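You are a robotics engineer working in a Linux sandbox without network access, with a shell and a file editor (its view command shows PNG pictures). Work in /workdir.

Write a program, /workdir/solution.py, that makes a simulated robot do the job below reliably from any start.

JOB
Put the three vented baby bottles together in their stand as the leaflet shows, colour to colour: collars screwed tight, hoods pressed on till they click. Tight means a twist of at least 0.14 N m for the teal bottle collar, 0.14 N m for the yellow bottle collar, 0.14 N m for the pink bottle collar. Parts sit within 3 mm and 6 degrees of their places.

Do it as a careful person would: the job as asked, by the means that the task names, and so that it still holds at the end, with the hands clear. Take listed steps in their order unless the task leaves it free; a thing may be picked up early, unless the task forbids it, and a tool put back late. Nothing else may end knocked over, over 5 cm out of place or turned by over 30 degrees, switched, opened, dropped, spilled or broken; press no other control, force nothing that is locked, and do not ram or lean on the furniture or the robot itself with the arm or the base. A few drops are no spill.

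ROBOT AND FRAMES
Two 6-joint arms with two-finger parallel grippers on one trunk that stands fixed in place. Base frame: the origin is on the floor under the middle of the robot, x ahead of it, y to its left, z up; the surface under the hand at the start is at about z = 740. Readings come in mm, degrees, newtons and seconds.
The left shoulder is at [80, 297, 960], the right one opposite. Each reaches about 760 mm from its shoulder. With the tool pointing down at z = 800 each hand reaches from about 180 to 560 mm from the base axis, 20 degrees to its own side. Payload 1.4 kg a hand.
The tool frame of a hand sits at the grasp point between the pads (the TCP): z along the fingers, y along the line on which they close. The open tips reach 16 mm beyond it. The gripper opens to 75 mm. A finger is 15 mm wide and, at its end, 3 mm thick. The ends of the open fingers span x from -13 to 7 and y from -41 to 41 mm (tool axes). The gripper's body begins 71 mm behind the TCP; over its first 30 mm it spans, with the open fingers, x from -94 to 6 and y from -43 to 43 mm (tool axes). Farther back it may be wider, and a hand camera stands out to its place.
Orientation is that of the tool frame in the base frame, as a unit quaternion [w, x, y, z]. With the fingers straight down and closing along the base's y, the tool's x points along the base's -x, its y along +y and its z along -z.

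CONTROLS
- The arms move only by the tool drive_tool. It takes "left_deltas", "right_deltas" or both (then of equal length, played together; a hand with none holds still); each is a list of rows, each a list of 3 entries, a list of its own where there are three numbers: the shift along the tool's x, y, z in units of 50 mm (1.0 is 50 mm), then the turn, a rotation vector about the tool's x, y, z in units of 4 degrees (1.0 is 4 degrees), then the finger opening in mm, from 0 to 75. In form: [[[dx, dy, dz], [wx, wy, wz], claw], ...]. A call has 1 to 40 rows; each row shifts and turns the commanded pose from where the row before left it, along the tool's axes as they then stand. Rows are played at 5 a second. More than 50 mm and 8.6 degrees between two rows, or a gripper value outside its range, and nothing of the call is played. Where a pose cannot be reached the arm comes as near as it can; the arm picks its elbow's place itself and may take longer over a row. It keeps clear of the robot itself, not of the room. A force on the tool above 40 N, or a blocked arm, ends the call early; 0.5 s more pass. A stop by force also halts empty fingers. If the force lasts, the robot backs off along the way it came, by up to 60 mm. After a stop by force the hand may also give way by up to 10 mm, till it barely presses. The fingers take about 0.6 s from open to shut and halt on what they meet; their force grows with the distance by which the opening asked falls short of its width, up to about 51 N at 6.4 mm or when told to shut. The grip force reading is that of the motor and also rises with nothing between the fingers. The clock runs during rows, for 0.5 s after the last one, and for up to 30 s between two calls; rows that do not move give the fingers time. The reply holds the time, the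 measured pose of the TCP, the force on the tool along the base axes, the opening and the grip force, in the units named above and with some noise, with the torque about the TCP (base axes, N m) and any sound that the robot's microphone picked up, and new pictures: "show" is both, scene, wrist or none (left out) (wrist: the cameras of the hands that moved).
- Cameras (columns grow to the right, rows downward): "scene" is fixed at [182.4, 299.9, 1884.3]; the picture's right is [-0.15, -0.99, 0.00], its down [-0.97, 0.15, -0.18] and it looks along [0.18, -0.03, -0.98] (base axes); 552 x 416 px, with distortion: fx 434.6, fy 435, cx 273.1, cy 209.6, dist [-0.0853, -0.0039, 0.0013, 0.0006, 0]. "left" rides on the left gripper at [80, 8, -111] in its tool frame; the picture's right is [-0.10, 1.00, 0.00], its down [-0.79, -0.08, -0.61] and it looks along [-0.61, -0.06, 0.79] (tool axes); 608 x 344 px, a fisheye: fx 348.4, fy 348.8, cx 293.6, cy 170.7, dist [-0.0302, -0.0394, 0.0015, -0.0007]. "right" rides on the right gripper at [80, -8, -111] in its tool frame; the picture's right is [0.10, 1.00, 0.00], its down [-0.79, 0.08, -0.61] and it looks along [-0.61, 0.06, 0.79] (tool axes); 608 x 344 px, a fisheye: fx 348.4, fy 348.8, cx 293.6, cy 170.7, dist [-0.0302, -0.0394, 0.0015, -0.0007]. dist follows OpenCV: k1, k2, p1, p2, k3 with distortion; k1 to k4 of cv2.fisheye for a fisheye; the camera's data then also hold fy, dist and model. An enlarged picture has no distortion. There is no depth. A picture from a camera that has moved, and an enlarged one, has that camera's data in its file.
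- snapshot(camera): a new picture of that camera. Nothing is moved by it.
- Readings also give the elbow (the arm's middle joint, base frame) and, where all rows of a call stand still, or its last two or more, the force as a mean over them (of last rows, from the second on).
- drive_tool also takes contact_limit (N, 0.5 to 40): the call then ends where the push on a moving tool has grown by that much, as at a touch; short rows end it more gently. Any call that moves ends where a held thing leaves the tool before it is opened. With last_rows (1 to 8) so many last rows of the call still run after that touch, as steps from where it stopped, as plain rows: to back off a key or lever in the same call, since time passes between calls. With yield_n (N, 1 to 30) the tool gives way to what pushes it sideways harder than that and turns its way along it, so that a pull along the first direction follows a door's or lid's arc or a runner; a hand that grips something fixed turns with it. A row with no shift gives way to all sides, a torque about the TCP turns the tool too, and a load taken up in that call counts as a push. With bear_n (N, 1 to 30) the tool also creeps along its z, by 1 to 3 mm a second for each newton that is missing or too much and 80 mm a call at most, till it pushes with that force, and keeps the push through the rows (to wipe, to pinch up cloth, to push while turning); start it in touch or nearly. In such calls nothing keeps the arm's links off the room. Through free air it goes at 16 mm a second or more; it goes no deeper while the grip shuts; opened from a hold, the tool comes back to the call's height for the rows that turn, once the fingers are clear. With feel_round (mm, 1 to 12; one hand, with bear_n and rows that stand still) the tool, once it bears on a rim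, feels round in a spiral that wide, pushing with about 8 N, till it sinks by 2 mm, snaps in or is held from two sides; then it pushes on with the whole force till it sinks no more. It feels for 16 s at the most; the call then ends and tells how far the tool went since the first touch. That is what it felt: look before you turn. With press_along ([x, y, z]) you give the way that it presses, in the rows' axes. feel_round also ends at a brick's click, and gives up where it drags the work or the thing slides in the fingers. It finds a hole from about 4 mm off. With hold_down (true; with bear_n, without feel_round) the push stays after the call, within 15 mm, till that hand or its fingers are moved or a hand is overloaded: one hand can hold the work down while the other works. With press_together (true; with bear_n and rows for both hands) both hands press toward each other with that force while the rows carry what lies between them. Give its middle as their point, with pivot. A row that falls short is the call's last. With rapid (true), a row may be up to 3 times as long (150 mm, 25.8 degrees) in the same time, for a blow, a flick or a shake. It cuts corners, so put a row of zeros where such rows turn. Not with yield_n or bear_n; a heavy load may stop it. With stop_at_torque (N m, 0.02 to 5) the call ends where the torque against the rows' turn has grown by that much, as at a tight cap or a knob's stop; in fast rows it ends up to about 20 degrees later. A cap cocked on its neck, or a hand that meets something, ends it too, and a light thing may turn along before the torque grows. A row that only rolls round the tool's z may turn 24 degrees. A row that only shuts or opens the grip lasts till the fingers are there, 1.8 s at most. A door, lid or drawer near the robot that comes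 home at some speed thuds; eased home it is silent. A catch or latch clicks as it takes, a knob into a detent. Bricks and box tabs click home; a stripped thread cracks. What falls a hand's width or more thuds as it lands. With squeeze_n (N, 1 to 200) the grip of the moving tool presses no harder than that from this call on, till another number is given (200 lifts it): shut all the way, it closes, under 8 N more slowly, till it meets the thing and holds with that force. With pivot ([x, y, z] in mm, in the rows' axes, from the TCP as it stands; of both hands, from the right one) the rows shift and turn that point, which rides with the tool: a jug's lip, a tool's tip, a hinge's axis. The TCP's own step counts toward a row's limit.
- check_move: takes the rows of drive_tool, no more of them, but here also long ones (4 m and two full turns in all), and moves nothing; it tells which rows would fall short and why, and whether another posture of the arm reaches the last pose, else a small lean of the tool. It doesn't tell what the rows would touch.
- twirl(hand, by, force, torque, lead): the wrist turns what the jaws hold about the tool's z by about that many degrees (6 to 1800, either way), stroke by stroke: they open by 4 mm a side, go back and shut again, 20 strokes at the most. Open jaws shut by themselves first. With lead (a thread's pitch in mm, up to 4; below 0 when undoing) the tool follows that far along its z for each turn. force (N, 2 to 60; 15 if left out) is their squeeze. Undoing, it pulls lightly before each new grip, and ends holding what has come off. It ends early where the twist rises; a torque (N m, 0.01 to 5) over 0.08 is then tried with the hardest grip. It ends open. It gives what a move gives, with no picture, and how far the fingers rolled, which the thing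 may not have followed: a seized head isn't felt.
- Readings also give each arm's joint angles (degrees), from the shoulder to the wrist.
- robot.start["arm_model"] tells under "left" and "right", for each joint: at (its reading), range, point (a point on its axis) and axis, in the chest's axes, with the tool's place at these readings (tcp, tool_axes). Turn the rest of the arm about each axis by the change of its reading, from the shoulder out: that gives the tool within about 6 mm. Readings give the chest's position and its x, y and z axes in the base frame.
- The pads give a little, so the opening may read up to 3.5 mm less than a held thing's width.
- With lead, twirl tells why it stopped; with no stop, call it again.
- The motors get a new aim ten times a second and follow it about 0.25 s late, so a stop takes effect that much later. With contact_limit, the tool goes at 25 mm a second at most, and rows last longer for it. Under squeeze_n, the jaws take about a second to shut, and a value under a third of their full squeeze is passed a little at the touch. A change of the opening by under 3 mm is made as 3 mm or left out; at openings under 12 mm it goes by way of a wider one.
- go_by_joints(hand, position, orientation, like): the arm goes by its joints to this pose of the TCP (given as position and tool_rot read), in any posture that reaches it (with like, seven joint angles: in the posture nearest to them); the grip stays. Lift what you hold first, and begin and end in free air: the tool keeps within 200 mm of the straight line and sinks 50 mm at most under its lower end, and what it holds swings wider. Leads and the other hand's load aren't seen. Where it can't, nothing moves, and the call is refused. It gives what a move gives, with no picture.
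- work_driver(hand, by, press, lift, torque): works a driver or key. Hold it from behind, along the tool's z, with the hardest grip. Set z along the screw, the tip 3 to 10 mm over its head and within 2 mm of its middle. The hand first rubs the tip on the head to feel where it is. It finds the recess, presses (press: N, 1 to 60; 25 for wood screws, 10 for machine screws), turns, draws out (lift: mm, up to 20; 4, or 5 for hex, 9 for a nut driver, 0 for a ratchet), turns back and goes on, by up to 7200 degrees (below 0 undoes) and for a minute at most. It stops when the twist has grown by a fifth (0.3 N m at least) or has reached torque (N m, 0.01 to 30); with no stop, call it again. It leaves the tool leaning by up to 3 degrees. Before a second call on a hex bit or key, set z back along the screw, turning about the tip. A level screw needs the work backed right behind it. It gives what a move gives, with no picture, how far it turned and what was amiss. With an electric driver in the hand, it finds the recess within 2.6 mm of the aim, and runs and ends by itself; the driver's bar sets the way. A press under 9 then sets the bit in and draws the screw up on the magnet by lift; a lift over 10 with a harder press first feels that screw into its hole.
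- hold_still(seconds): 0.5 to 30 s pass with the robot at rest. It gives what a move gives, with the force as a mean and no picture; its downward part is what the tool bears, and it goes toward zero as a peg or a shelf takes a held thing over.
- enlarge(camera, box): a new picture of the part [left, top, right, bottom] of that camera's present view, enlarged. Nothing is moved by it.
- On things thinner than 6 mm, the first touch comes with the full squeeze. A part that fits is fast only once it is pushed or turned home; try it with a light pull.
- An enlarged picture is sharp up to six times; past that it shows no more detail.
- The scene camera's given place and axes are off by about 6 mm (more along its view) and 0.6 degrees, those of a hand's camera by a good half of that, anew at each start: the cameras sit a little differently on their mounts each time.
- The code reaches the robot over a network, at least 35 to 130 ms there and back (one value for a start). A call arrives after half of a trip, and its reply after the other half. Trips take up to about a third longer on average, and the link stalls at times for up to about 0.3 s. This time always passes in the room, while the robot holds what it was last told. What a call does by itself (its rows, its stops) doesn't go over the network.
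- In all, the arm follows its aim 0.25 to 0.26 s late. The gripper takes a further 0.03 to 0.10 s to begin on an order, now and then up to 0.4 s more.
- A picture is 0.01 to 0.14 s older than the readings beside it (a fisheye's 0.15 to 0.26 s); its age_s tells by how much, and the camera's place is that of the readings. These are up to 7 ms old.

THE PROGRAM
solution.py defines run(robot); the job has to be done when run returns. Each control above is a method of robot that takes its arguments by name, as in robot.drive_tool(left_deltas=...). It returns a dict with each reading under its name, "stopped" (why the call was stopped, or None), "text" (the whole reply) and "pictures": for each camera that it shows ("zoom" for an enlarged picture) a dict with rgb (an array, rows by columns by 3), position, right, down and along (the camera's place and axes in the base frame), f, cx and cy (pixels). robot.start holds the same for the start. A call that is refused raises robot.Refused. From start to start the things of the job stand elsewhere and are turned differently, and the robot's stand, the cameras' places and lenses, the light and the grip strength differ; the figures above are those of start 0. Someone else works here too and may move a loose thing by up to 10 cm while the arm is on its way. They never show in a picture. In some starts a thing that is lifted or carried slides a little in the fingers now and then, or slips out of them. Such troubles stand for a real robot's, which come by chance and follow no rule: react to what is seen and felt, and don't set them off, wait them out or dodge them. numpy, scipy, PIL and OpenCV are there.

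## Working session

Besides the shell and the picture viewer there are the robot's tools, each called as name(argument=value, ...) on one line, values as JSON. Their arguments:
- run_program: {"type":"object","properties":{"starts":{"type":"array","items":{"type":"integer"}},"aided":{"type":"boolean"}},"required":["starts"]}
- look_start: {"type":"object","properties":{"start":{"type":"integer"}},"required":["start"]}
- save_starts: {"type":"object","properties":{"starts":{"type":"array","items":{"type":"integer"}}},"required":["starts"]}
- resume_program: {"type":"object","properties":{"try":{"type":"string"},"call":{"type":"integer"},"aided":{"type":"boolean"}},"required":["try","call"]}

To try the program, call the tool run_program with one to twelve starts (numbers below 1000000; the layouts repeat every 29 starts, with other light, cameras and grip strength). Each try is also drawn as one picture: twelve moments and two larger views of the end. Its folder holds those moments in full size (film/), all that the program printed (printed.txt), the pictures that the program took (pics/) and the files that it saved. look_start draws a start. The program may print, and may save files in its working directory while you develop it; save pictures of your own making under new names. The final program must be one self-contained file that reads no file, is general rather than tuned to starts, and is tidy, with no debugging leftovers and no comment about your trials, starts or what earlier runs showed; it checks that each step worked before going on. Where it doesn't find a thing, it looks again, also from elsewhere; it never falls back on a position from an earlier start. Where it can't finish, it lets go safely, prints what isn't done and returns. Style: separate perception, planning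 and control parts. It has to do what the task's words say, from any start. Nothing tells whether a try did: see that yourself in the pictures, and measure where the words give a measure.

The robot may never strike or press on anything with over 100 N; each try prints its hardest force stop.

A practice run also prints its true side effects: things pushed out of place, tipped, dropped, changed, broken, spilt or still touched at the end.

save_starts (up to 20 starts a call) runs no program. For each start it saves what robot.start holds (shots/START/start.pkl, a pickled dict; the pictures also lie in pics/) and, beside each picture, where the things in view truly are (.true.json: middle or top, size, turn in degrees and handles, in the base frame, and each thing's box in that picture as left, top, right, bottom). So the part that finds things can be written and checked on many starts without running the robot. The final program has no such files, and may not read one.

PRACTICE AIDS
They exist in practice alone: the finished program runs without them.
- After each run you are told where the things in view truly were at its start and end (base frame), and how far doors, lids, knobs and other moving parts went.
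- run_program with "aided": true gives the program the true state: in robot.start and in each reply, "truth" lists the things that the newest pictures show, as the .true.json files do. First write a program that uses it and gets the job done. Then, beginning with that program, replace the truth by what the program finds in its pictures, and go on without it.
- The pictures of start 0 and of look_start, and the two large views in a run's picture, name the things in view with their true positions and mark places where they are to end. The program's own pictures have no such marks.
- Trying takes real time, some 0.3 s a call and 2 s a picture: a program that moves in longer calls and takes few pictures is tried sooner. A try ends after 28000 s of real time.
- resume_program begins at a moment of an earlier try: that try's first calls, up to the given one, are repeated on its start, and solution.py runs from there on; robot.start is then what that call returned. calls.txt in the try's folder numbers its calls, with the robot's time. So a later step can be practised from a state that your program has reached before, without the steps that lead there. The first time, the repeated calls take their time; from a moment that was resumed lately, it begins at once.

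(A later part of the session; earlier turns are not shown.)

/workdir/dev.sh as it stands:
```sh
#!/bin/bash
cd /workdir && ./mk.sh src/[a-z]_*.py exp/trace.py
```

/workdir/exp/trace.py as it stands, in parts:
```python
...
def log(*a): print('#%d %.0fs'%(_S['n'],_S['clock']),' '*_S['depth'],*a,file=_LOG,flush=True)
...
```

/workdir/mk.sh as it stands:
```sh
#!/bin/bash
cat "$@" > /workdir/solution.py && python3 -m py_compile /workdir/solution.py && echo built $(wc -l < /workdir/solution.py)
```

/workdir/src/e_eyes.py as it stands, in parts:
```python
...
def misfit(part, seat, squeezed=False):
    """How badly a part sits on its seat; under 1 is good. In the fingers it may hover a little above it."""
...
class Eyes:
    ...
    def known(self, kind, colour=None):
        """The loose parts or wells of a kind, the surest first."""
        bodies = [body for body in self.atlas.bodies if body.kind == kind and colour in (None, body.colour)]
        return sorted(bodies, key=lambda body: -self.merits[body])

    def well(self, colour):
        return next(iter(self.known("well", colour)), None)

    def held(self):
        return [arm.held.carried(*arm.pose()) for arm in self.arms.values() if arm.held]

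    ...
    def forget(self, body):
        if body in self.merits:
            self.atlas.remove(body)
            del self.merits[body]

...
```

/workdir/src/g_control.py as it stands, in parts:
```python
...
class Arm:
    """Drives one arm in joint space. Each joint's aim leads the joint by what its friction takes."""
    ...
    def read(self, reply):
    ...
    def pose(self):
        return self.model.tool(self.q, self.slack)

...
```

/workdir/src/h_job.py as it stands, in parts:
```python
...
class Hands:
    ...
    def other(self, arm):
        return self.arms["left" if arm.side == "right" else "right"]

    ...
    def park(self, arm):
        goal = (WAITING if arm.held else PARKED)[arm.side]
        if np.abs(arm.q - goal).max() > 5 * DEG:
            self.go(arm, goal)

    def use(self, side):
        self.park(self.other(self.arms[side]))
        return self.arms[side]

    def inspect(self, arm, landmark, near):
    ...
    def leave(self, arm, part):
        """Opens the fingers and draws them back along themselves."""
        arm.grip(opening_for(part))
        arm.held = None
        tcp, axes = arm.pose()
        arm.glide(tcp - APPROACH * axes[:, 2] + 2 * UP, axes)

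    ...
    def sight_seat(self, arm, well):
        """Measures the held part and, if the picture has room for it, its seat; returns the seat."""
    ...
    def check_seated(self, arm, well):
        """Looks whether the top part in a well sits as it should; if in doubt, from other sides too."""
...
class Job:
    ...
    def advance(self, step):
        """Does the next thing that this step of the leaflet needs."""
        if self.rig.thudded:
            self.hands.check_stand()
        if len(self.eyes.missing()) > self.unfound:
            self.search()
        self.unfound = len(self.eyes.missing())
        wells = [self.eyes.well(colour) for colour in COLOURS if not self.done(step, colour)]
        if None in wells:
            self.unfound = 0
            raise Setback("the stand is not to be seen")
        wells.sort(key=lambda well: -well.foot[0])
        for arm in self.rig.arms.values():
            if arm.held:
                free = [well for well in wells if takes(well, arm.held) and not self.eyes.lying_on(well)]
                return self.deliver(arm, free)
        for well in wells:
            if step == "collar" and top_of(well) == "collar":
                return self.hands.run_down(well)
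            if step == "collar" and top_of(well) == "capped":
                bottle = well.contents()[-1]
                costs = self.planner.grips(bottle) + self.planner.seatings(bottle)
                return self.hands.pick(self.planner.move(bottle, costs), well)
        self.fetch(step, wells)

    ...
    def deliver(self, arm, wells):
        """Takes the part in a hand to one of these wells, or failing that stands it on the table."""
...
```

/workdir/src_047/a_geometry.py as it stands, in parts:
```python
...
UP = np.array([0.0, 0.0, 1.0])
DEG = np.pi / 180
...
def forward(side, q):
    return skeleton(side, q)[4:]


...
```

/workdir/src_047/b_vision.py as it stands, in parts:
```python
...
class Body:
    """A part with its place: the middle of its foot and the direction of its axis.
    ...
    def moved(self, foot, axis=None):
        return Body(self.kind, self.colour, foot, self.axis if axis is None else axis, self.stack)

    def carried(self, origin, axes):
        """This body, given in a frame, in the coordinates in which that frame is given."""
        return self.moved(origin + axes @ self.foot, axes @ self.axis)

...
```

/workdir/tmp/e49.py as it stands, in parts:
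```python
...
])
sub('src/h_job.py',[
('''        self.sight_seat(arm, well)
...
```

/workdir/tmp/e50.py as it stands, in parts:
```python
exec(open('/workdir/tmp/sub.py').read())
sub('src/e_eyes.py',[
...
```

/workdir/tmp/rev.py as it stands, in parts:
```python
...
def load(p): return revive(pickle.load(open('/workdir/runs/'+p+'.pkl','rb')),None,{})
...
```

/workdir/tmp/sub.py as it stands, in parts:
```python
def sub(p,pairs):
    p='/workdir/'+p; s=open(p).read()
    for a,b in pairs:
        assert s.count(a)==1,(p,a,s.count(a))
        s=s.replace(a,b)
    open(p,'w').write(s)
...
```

```bash
cd /workdir; cut -c1-200 runs/050_start269/log.txt
```

```text
#488 0s  == advance collar cpu 0
#488 0s  PICK Move(1 right pink collar@[ 607.9 -108.2  740.2] lean34 )
#495 1067s   settle x1 step mm [-1.   1.3  0.6]
#496 1067s   reloc collar q0.88 n165 ray/side/up [ 0.2  1.8 -0.7] elbow 63 
#498 1070s   gap 48.5 crept [-0.1  0.1 -0.1]
#499 1072s  INSERT right pink well@[322.4  17.  739.9]
#503 1081s   sight collar lean 34 est [-0.7  0.6 62.5] tilt [-0.2  0.1] ERR [-0.9 -0.8  0.5] truetilt 0 q97
#503 1081s  >>> Trying again: something has fallen.
#503 1081s  RECOVER
#505 1085s  == advance collar cpu 4
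#505 1085s  CHECK_STAND
#507 1089s   onseat teat q0.00 n0 d [0. 0. 0.] ax [0. 0.] FAILED
#509 1095s   onseat teat q0.97 n74 d [0.4 0.9 1.1] ax [-0.1 -0. ] 
#511 1100s   onseat teat q0.95 n74 d [0.6 0.5 0.3] ax [ 0.2 -0.5] 
#513 1106s   onseat teat q0.92 n72 d [-0.1  0.7  0.8] ax [0.3 0.1] 
#513 1106s   truth: teat [326  25 878] t0 z858.0 | bottle [325  24 802] t0 z748.0 | tube [326  25 827] t0 z784.0
#513 1106s  INSERT right pink well@[322.4  17.  739.9]
#514 1109s   [drive_tool] ['right hand out of reach, approached as far as the arm can: row 9 (row 9: the arm would meet the other arm; short by 15.0 mm and 2.0 degrees)']
#515 1110s  >>> Trying again: the arm can't get there.
#515 1110s  RECOVER
#517 1114s  == advance collar cpu 7
#517 1114s  PUT_DOWN right pink collar@[490. -20. 740.]
#518 1117s   [drive_tool] ['right hand out of reach, approached as far as the arm can: row 10 (row 10: the arm would meet the other arm; short by 8.0 mm and 0.0 degrees)']
#519 1118s  >>> Trying again: the arm can't get there.
#519 1118s  RECOVER
#521 1122s  == advance collar cpu 8
#521 1122s  PUT_DOWN right pink collar@[490. -20. 740.]
#522 1124s   [drive_tool] ['right hand out of reach, approached as far as the arm can: row 4 (row 4: the arm would meet the other arm; short by 19.0 mm and 1.0 degrees)']
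#523 1125s  >>> Trying again: the arm can't get there.
#523 1125s  RECOVER
#525 1128s  == advance collar cpu 8
#525 1128s  PUT_DOWN right pink collar@[490. -20. 740.]
#526 1130s   [drive_tool] ['right hand out of reach, approached as far as the arm can: row 3 (row 3: the arm would meet the other arm; short by 4.0 mm and 0.0 degrees)']
#527 1131s  >>> Trying again: the arm can't get there.
#527 1131s  RECOVER
#529 1135s  == advance collar cpu 9
#529 1135s  PUT_DOWN right pink collar@[490. -20. 740.]
#530 1137s   [drive_tool] ['right hand out of reach, approached as far as the arm can: row 3 (row 3: the arm would meet the other arm; short by 11.0 mm and 0.0 degrees)']
#531 1138s  >>> Trying again: the arm can't get there.
#531 1138s  RECOVER
#533 1141s  == advance collar cpu 10
#533 1141s  PUT_DOWN right pink collar@[490. -20. 740.]
#534 1143s   [drive_tool] ['right hand out of reach, approached as far as the arm can: row 3 (row 3: the arm would meet the other arm; short by 9.0 mm and 0.0 degrees)']
#535 1144s  >>> Trying again: the arm can't get there.
#535 1144s  RECOVER
#537 1148s  == advance collar cpu 11
#537 1148s  PUT_DOWN right pink collar@[490. -20. 740.]
#538 1150s   [drive_tool] ['right hand out of reach, approached as far as the arm can: row 3 (row 3: the arm would meet the other arm; short by 9.0 mm and 0.0 degrees)']
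#539 1151s  >>> Trying again: the arm can't get there.
#539 1151s  RECOVER
#541 1154s  == advance collar cpu 11
#541 1154s  PUT_DOWN right pink collar@[490. -20. 740.]
#542 1157s   [drive_tool] ['right hand out of reach, approached as far as the arm can: row 4 (row 4: the arm would meet the other arm; short by 13.0 mm and 0.0 degrees)']
#543 1158s  >>> Trying again: the arm can't get there.
#543 1158s  RECOVER
#545 1161s  == advance collar cpu 12
#545 1161s  PUT_DOWN right pink collar@[490. -20. 740.]
#546 1163s   [drive_tool] ['right hand out of reach, approached as far as the arm can: row 3 (row 3: the arm would meet the other arm; short by 7.0 mm and 0.0 degrees)']
#547 1164s  >>> Trying again: the arm can't get there.
#547 1164s  RECOVER
#549 1168s  == advance collar cpu 13
#549 1168s  PUT_DOWN right pink collar@[490. -20. 740.]
#550 1170s   [drive_tool] ['right hand out of reach, approached as far as the arm can: row 3 (row 3: the arm would meet the other arm; short by 5.0 mm and 0.0 degrees)']
#551 1170s  >>> Trying again: the arm can't get there.
#551 1170s  RECOVER
#553 1174s  == advance collar cpu 13
#553 1174s  PUT_DOWN right pink collar@[490. -20. 740.]
#554 1176s   [drive_tool] ['right hand out of reach, approached as far as the arm can: row 4 (row 4: the arm would meet the other arm; short by 19.0 mm and 1.0 degrees)']
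#555 1177s  >>> Trying again: the arm can't get there.
#555 1177s  RECOVER
#557 1181s  == advance collar cpu 14
#557 1181s  PUT_DOWN right pink collar@[490. -20. 740.]
#558 1183s   [drive_tool] ['right hand out of reach, approached as far as the arm can: row 4 (row 4: the arm would meet the other arm; short by 17.0 mm and 1.0 degrees)']
#559 1184s  >>> Trying again: the arm can't get there.
#559 1184s  RECOVER
#561 1188s  == advance collar cpu 15
#561 1188s  PUT_DOWN right pink collar@[490. -20. 740.]
#562 1190s   [drive_tool] ['right hand out of reach, approached as far as the arm can: row 3 (row 3: the arm would meet the other arm; short by 6.0 mm and 0.0 degrees)']
#563 1191s  >>> Trying again: the arm can't get there.
#563 1191s  RECOVER
#565 1194s  == advance collar cpu 16
#565 1194s  PUT_DOWN right pink collar@[490. -20. 740.]
#566 1196s   [drive_tool] ['right hand out of reach, approached as far as the arm can: row 3 (row 3: the arm would meet the other arm; short by 11.0 mm and 0.0 degrees)']
#567 1197s  >>> Trying again: the arm can't get there.
#567 1197s  RECOVER
#569 1201s  == advance collar cpu 16
#569 1201s  PUT_DOWN right pink collar@[490. -20. 740.]
#570 1203s   [drive_tool] ['right hand out of reach, approached as far as the arm can: row 4 (row 4: the arm would meet the other arm; short by 9.0 mm and 0.0 degrees)']
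#571 1204s  >>> Trying again: the arm can't get there.
#571 1204s  RECOVER
#573 1208s  == advance collar cpu 17
#573 1208s  PUT_DOWN right pink collar@[490. -20. 740.]
#574 1210s   [drive_tool] ['right hand out of reach, approached as far as the arm can: row 3 (row 3: the arm would meet the other arm; short by 6.0 mm and 0.0 degrees)']
#575 1210s  >>> Trying again: the arm can't get there.
#575 1210s  RECOVER
#577 1214s  == advance collar cpu 18
#577 1214s  PUT_DOWN right pink collar@[490. -20. 740.]
#578 1216s   [drive_tool] ['right hand out of reach, approached as far as the arm can: row 3 (row 3: the arm would meet the other arm; short by 11.0 mm and 0.0 degrees)']
#579 1217s  >>> Trying again: the arm can't get there.
#579 1217s  RECOVER
#581 1221s  == advance collar cpu 18
#581 1221s  PUT_DOWN right pink collar@[490. -20. 740.]
#582 1223s   [drive_tool] ['right hand out of reach, approached as far as the arm can: row 4 (row 4: the arm would meet the other arm; short by 14.0 mm and 1.0 degrees)']
#583 1224s  >>> Trying again: the arm can't get there.
#583 1224s  RECOVER
#585 1228s  == advance collar cpu 19
#585 1228s  PUT_DOWN right pink collar@[490. -20. 740.]
#586 1230s   [drive_tool] ['right hand out of reach, approached as far as the arm can: row 4 (row 4: the arm would meet the other arm; short by 22.0 mm and 1.0 degrees)']
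#587 1230s  >>> Trying again: the arm can't get there.
#587 1230s  RECOVER
#589 1234s  == advance collar cpu 20
#589 1234s  PUT_DOWN right pink collar@[490. -20. 740.]
#590 1236s   [drive_tool] ['right hand out of reach, approached as far as the arm can: row 3 (row 3: the arm would meet the other arm; short by 4.0 mm and 0.0 degrees)']
#591 1237s  >>> Trying again: the arm can't get there.
#591 1237s  RECOVER
#593 1241s  == advance collar cpu 21
#593 1241s  PUT_DOWN right pink collar@[490. -20. 740.]
#594 1243s   [drive_tool] ['right hand out of reach, approached as far as the arm can: row 3 (row 3: the arm would meet the other arm; short by 4.0 mm and 0.0 degrees)']
#595 1244s  >>> Trying again: the arm can't get there.
#595 1244s  RECOVER
#597 1247s  == advance collar cpu 21
#597 1247s  PUT_DOWN right pink collar@[490. -20. 740.]
#598 1249s   [drive_tool] ['right hand out of reach, approached as far as the arm can: row 3 (row 3: the arm would meet the other arm; short by 4.0 mm and 0.0 degrees)']
#599 1250s  >>> Trying again: the arm can't get there.
#599 1250s  RECOVER
#601 1254s  == advance collar cpu 22
#601 1254s  PUT_DOWN right pink collar@[490. -20. 740.]
#602 1256s   [drive_tool] ['right hand out of reach, approached as far as the arm can: row 3 (row 3: the arm would meet the other arm; short by 10.0 mm and 0.0 degrees)']
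#603 1257s  >>> Trying again: the arm can't get there.
#603 1257s  RECOVER
#605 1260s  == advance collar cpu 23
#605 1260s  PUT_DOWN right pink collar@[490. -20. 740.]
#606 1262s   [drive_tool] ['right hand out of reach, approached as far as the arm can: row 4 (row 4: the arm would meet the other arm; short by 13.0 mm and 0.0 degrees)']
#607 1263s  >>> Trying again: the arm can't get there.
#607 1263s  RECOVER
#609 1267s  == advance collar cpu 24
#609 1267s  PUT_DOWN right pink collar@[490. -20. 740.]
#610 1269s   [drive_tool] ['right hand out of reach, approached as far as the arm can: row 4 (row 4: the arm would meet the other arm; short by 13.0 mm and 0.0 degrees)']
#611 1270s  >>> Trying again: the arm can't get there.
#611 1270s  RECOVER
#613 1274s  == advance collar cpu 24
#613 1274s  PUT_DOWN right pink collar@[490. -20. 740.]
#614 1276s   [drive_tool] ['right hand out of reach, approached as far as the arm can: row 3 (row 3: the arm would meet the other arm; short by 7.0 mm and 0.0 degrees)']
#615 1276s  >>> Trying again: the arm can't get there.
#615 1276s  RECOVER
#617 1280s  == advance collar cpu 25
#617 1280s  PUT_DOWN right pink collar@[490. -20. 740.]
#618 1282s   [drive_tool] ['right hand out of reach, approached as far as the arm can: row 4 (row 4: the arm would meet the other arm; short by 13.0 mm and 0.0 degrees)']
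#619 1283s  >>> Trying again: the arm can't get there.
#619 1283s  RECOVER
#621 1287s  >>> Stopping: the collars take too many tries
#622 1292s  PUT_DOWN right pink collar@[490. -20. 740.]
#624 1295s   held q [28 95 95 78 96] d [ 2.5 -0.1  3.6] ang 0.3 
#629 1306s   note pink collar@[492.2 -19.  740. ] (3,)
#630 1310s  >>> Not done: pink collar, teal hood, yellow hood, pink hood.
```

```bash
cd /workdir && cat > tmp/e51.py <<'E'
exec(open('/workdir/tmp/sub.py').read())
sub('src/h_job.py',[
('''        self.park(self.other(self.arms[side]))
        return self.arms[side]
''','''        """An arm, with the other one out of its way; if the two block each other, this one backs off first."""
        arm = self.arms[side]
        try:
            self.park(self.other(arm))
        except Setback:
            self.park(arm)
            self.park(self.other(arm))
        return arm
'''),
('''                return self.deliver(arm, free)
''','''                return self.deliver(self.hands.use(arm.side), free)
'''),
])
E
python3 tmp/e51.py && ./dev.sh
```

```text
built 2528
```

resume_program(try="047_start269", call=488, aided=true)

```text
start 269: the program ran to its end; ended at 1227 s after 72 calls; force stops 0; side effects: none; picture: runs/051_start269/film.png
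truly, at the start (base frame, mm): bottle stand middle [380.0, 82.0, 756.0], turned -135.0 degrees; teal vented bottle middle [309.0, 255.0, 794.0], turned 156.0 degrees; vent tube middle [497.0, 463.0, 783.0], turned -175.0 degrees; latex teat middle [602.0, -24.0, 760.0], turned 178.0 degrees; yellow vented bottle middle [616.0, 281.0, 794.0], turned 0.0 degrees; vent tube middle [457.0, 548.0, 783.0], turned 83.0 degrees; latex teat middle [452.0, -114.0, 760.0], turned -105.0 degrees; pink vented bottle middle [406.0, 318.0, 794.0], turned 163.0 degrees; vent tube middle [636.0, 481.0, 783.0], turned -3.0 degrees; latex teat middle [385.0, -146.0, 760.0], turned -1.0 degrees; teal bottle collar middle [524.0, 262.0, 750.0], turned 58.0 degrees; teal teat hood middle [586.0, 63.0, 762.0], turned -77.0 degrees; yellow bottle collar middle [302.0, -218.0, 750.0], turned 111.0 degrees; yellow teat hood middle [428.0, -323.0, 762.0], turned 50.0 degrees; pink bottle collar middle [611.0, -98.0, 750.0], turned -63.0 degrees; pink teat hood middle [509.0, -227.0, 762.0], turned 150.0 degrees
truly, at the end (base frame, mm): bottle stand middle [380.0, 82.0, 756.0], turned -134.0 degrees; teal vented bottle middle [437.0, 139.0, 802.0], turned 103.0 degrees; latex teat middle [325.0, 24.0, 878.0], turned 139.0 degrees; yellow vented bottle middle [379.0, 82.0, 802.0], turned -58.0 degrees; latex teat middle [379.0, 81.0, 878.0], turned -145.0 degrees; pink vented bottle middle [325.0, 24.0, 802.0], turned -7.0 degrees; vent tube middle [325.0, 24.0, 827.0], turned -143.0 degrees; latex teat middle [437.0, 139.0, 878.0], turned -48.0 degrees; teal bottle collar middle [437.0, 139.0, 855.0], turned -172.0 degrees; teal teat hood middle [586.0, 63.0, 762.0], turned -77.0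 degrees; yellow bottle collar middle [379.0, 82.0, 855.0], turned -123.0 degrees; yellow teat hood middle [428.0, -323.0, 762.0], turned 50.0 degrees; pink bottle collar middle [325.0, 24.0, 855.0], turned 88.0 degrees; pink teat hood middle [509.0, -227.0, 762.0], turned 150.0 degrees
Trying again: something has fallen.
Not done: pink collar, teal hood, yellow hood, pink hood.
```

```bash
cd /workdir; cut -c1-200 runs/051_start269/log.txt | head -90
```

```text
#488 0s  == advance collar cpu 0
#488 0s  PICK Move(1 right pink collar@[ 607.9 -108.2  740.2] lean34 )
#495 1068s   settle x1 step mm [ 0.5  0.3 -1.1]
#496 1068s   reloc collar q0.88 n159 ray/side/up [-0.3  1.1 -0.3] elbow 63 
#498 1070s   gap 48.5 crept [-0.  -0.1 -0.1]
#499 1073s  INSERT right pink well@[322.4  17.  739.9]
#503 1081s   locate pink bottle q0.59 n21 d [ 6.4  6.2 -0.1] FAILED
#503 1081s   sight collar lean 34 est [-1.5 -0.9 62.7] tilt [-0.3  0.2] ERR [-0.2 -1.   0.7] truetilt 1 q98
#503 1081s  >>> Trying again: something has fallen.
#503 1081s  RECOVER
#505 1085s  == advance collar cpu 4
#505 1085s  CHECK_STAND
#507 1089s   onseat teat q0.00 n0 d [0. 0. 0.] ax [0. 0.] FAILED
#509 1096s   onseat teat q0.95 n74 d [0.7 0.8 0.9] ax [-0.2 -0.1] 
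#511 1100s   onseat teat q0.92 n74 d [ 0.8 -0.1  0.1] ax [ 0.1 -0.3] 
#513 1106s   onseat teat q0.94 n72 d [-0.   0.7  0.8] ax [0.  0.1] 
#513 1106s   truth: teat [326  25 878] t0 z858.0 | bottle [325  24 802] t0 z748.0 | tube [326  25 827] t0 z784.0
#514 1112s  INSERT right pink well@[322.3  17.  739.9]
#518 1120s   sight collar lean 34 est [-0.8  1.  64.1] tilt [-0.3  0.2] ERR [-0.4 -1.2  0.2] truetilt 1 q100
#520 1123s   sight collar lean 34 est [ 0.7 -0.3 17.1] tilt [0.1 0.1] ERR [-0.7 -0.1  0.2] truetilt 0 q99
#522 1126s   sight collar lean 32 est [-0.3  0.1 -0.1] tilt [0.2 0.1] ERR [-0.2  0.1 -0. ] truetilt 0 q99
#522 1126s   lowered True F [-2.6 -2.5  1.3]
#525 1130s   onseat pink collar q0.96 n101 d [-0.5 -0.7  0.3] ax [0.4 0.3] 
#525 1130s   truth: teat [324  23 878] t0 z858.0 | bottle [324  23 802] t0 z748.0 | tube [323  23 827] t0 z784.0 | collar [324  23 859] t0 z849.0
#525 1130s  == advance collar cpu 9
#525 1130s  RUN_DOWN pink well@[322.3  17.  739.9]
#533 1152s   settle x1 step mm [-1.3  0.3  0.9]
#534 1152s   reloc collar q0.88 n144 ray/side/up [-0.6 -0.3 -0.4] elbow 92 
#536 1155s   gap 48.6 crept [ 0.  -0.1  0. ]
#537 1162s   orbit 150 off [-0.1 -1.2 -1.9] M 0.00 F [-1.6  0.3  8.8]
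#540 1172s   orbit -150 off [-0.7  2.1  0.2] M -0.01 F [-1.5  2.9  0.1]
#541 1174s   settle x1 step mm [-1.3  0.4 -0.8]
#543 1177s   gap 49.0 crept [0.1 0.  0. ]
#544 1184s   orbit 150 off [-0.1  0.1 -2. ] M 0.06 F [-2.5  0.   8.6]
#547 1193s   orbit -150 off [-0.6  1.2  0.5] M -0.02 F [-1.4  2.1  0.3]
#549 1196s   gap 48.6 crept [0.4 0.2 0.1]
#550 1202s   orbit 150 off [ 0.7  0.6 -1.6] M 0.04 F [-1.8  1.2 10.1]
#553 1212s   orbit -150 off [-0.8  0.9  0.4] M -0.03 F [-1.3  1.7 -1.2]
#555 1215s   gap 48.8 crept [0.4 0.2 0.1]
#556 1221s   orbit 150 off [ 0.6  1.5 -1.3] M 0.14 F [-2.5  1.4  9.6]
#560 1227s   collar height 104.6
#560 1227s  >>> Not done: pink collar, teal hood, yellow hood, pink hood.
```

```bash
cd /workdir && cat > exp/options.py <<'E'
RESUME='/workdir/runs/047_start269/ck0488.pkl'; STOP_AT='hood'
_adv=Job.advance
def _first(s,step):
    if _S.get('once'): return _adv(s,step)
    _S['once']=1; _S['n']=510
    arm=s.rig.arms['right']; d=pickle.load(open('/workdir/runs/047_start269/s0510.pkl','rb'))
    r=s.rig.robot.hold_still(seconds=0.5)
    for a in s.rig.arms.values(): a.read(r)
    arm.claw=0.0; s.eyes.forget(s.eyes.known('collar','pink')[0])
    arm.held=arm.taken=Body('collar','pink',*d['after']); well=s.eyes.well('pink')
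    arm.aim=forward('right',arm.q+Arm.SAG+np.array([0,1.1,0,0,0,0])*DEG)
    seat=s.hands.sight_seat(arm,well); log('misfit',misfit(arm.held.carried(*arm.pose()),seat,True))
    well.stack.append(seat.moved(109*UP)); s.hands.leave(arm,seat)
    r=s.rig.robot.hold_still(seconds=0.5)
    arm.read(s.rig.robot.go_by_joints(hand='right',position=r['right_position'],orientation=r['right_tool_rot'])); arm.aim=r_aim(arm,r)
    s.hands.check_seated(arm,well)
def r_aim(arm,r):
    q=arm.q; arm.read(r); a=forward('right',arm.q); arm.q=q; return a
Job.advance=_first
_rd=Hands.run_down
def _stop(*a):
    _rd(*a); raise KeyboardInterrupt
Hands.run_down=_stop
E
./dev.sh
```

```text
built 2528
```

resume_program(try="047_start269", call=510, aided=true)

```text
start 269: the program ran to its end; ended at 1200 s after 43 calls; force stops 0; side effects: none; picture: runs/052_start269/film.png
truly, at the start (base frame, mm): bottle stand middle [380.0, 82.0, 756.0], turned -135.0 degrees; teal vented bottle middle [309.0, 255.0, 794.0], turned 156.0 degrees; vent tube middle [497.0, 463.0, 783.0], turned -175.0 degrees; latex teat middle [602.0, -24.0, 760.0], turned 178.0 degrees; yellow vented bottle middle [616.0, 281.0, 794.0], turned 0.0 degrees; vent tube middle [457.0, 548.0, 783.0], turned 83.0 degrees; latex teat middle [452.0, -114.0, 760.0], turned -105.0 degrees; pink vented bottle middle [406.0, 318.0, 794.0], turned 163.0 degrees; vent tube middle [636.0, 481.0, 783.0], turned -3.0 degrees; latex teat middle [385.0, -146.0, 760.0], turned -1.0 degrees; teal bottle collar middle [524.0, 262.0, 750.0], turned 58.0 degrees; teal teat hood middle [586.0, 63.0, 762.0], turned -77.0 degrees; yellow bottle collar middle [302.0, -218.0, 750.0], turned 111.0 degrees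; yellow teat hood middle [428.0, -323.0, 762.0], turned 50.0 degrees; pink bottle collar middle [611.0, -98.0, 750.0], turned -63.0 degrees; pink teat hood middle [509.0, -227.0, 762.0], turned 150.0 degrees
truly, at the end (base frame, mm): bottle stand middle [380.0, 82.0, 756.0], turned -134.0 degrees; teal vented bottle middle [437.0, 139.0, 802.0], turned 103.0 degrees; latex teat middle [324.0, 25.0, 878.0], turned 137.0 degrees; yellow vented bottle middle [379.0, 82.0, 802.0], turned -59.0 degrees; latex teat middle [379.0, 81.0, 878.0], turned -145.0 degrees; pink vented bottle middle [325.0, 25.0, 802.0], turned -9.0 degrees; vent tube middle [324.0, 25.0, 827.0], turned -144.0 degrees; latex teat middle [437.0, 139.0, 878.0], turned -48.0 degrees; teal bottle collar middle [437.0, 139.0, 855.0], turned -172.0 degrees; teal teat hood middle [586.0, 63.0, 762.0], turned -77.0 degrees; yellow bottle collar middle [379.0, 82.0, 855.0], turned -123.0 degrees; yellow teat hood middle [428.0, -323.0, 762.0], turned 50.0 degrees; pink bottle collar middle [325.0, 25.0, 855.0], turned 88.0 degrees; pink teat hood middle [509.0, -227.0, 762.0], turned 150.0 degrees
Not done: pink collar, teal hood, yellow hood, pink hood.
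```

```bash
cd /workdir; cut -c1-200 runs/052_start269/log.txt | head -70
```

```text
#511 1093s  FORGOT pink collar@[ 607.9 -108.2  740.2] in _first merit 88.9
#512 1093s  sight collar lean 34 est [0.2 0.3 4.4] tilt [ 0.6 -0. ] ERR [-0.3  1.1 -0.6] truetilt 0 q97
#512 1093s  misfit 0.7073097789536896
#517 1100s  onseat pink collar q0.95 n99 d [-0.4 -0.4  0.2] ax [0.3 0.1] 
#517 1100s  truth: teat [325  24 878] t0 z858.0 | bottle [325  24 802] t0 z748.0 | tube [324  23 827] t0 z784.0 | collar [325  24 859] t0 z849.0
#517 1100s  == advance collar cpu 1
#517 1100s  RUN_DOWN pink well@[322.4  17.  739.9]
#525 1122s   settle x1 step mm [ 1.1 -0.6  0. ]
#526 1122s   reloc collar q0.86 n141 ray/side/up [-0.5 -0.5 -0.9] elbow 92 
#528 1125s   gap 48.6 crept [ 0.2 -0.3 -0. ]
#529 1132s   orbit 150 off [ 0.2  0.6 -2.4] M 0.02 F [-1.3  1.7  9.3]
#532 1141s   orbit -150 off [-0.9  0.4  0.7] M 0.00 F [-1.4  2.7 -1. ]
#534 1144s   gap 49.0 crept [ 0.  -0.   0.2]
#535 1151s   orbit 150 off [ 0.8  1.2 -1.1] M 0.01 F [-0.8 -0.2  9.6]
#538 1160s   orbit -150 off [-2.2  1.3  1.9] M -0.01 F [-1.9  2.7 -0.5]
#540 1165s   settle x2 step mm [-0.2  0.9 -1.8]
#542 1168s   gap 48.6 crept [-0.1 -0.  -0.1]
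#543 1174s   orbit 150 off [ 0.9  2.4 -1.3] M 0.06 F [-2.   0.7 10.1]
#546 1184s   orbit -150 off [-0.4  1.1  0.7] M -0.05 F [-2.   2.8  0. ]
#548 1187s   gap 48.6 crept [ 0.1 -0.1  0.1]
#549 1194s   orbit 150 off [ 0.5  1.5 -0.9] M 0.05 F [-1.8 -0.4 10.7]
#553 1199s   collar height 104.7
#553 1199s  >>> Not done: pink collar, teal hood, yellow hood, pink hood.
```

```bash
cd /workdir && : > exp/options.py && ./dev.sh
```

```text
built 2528
```

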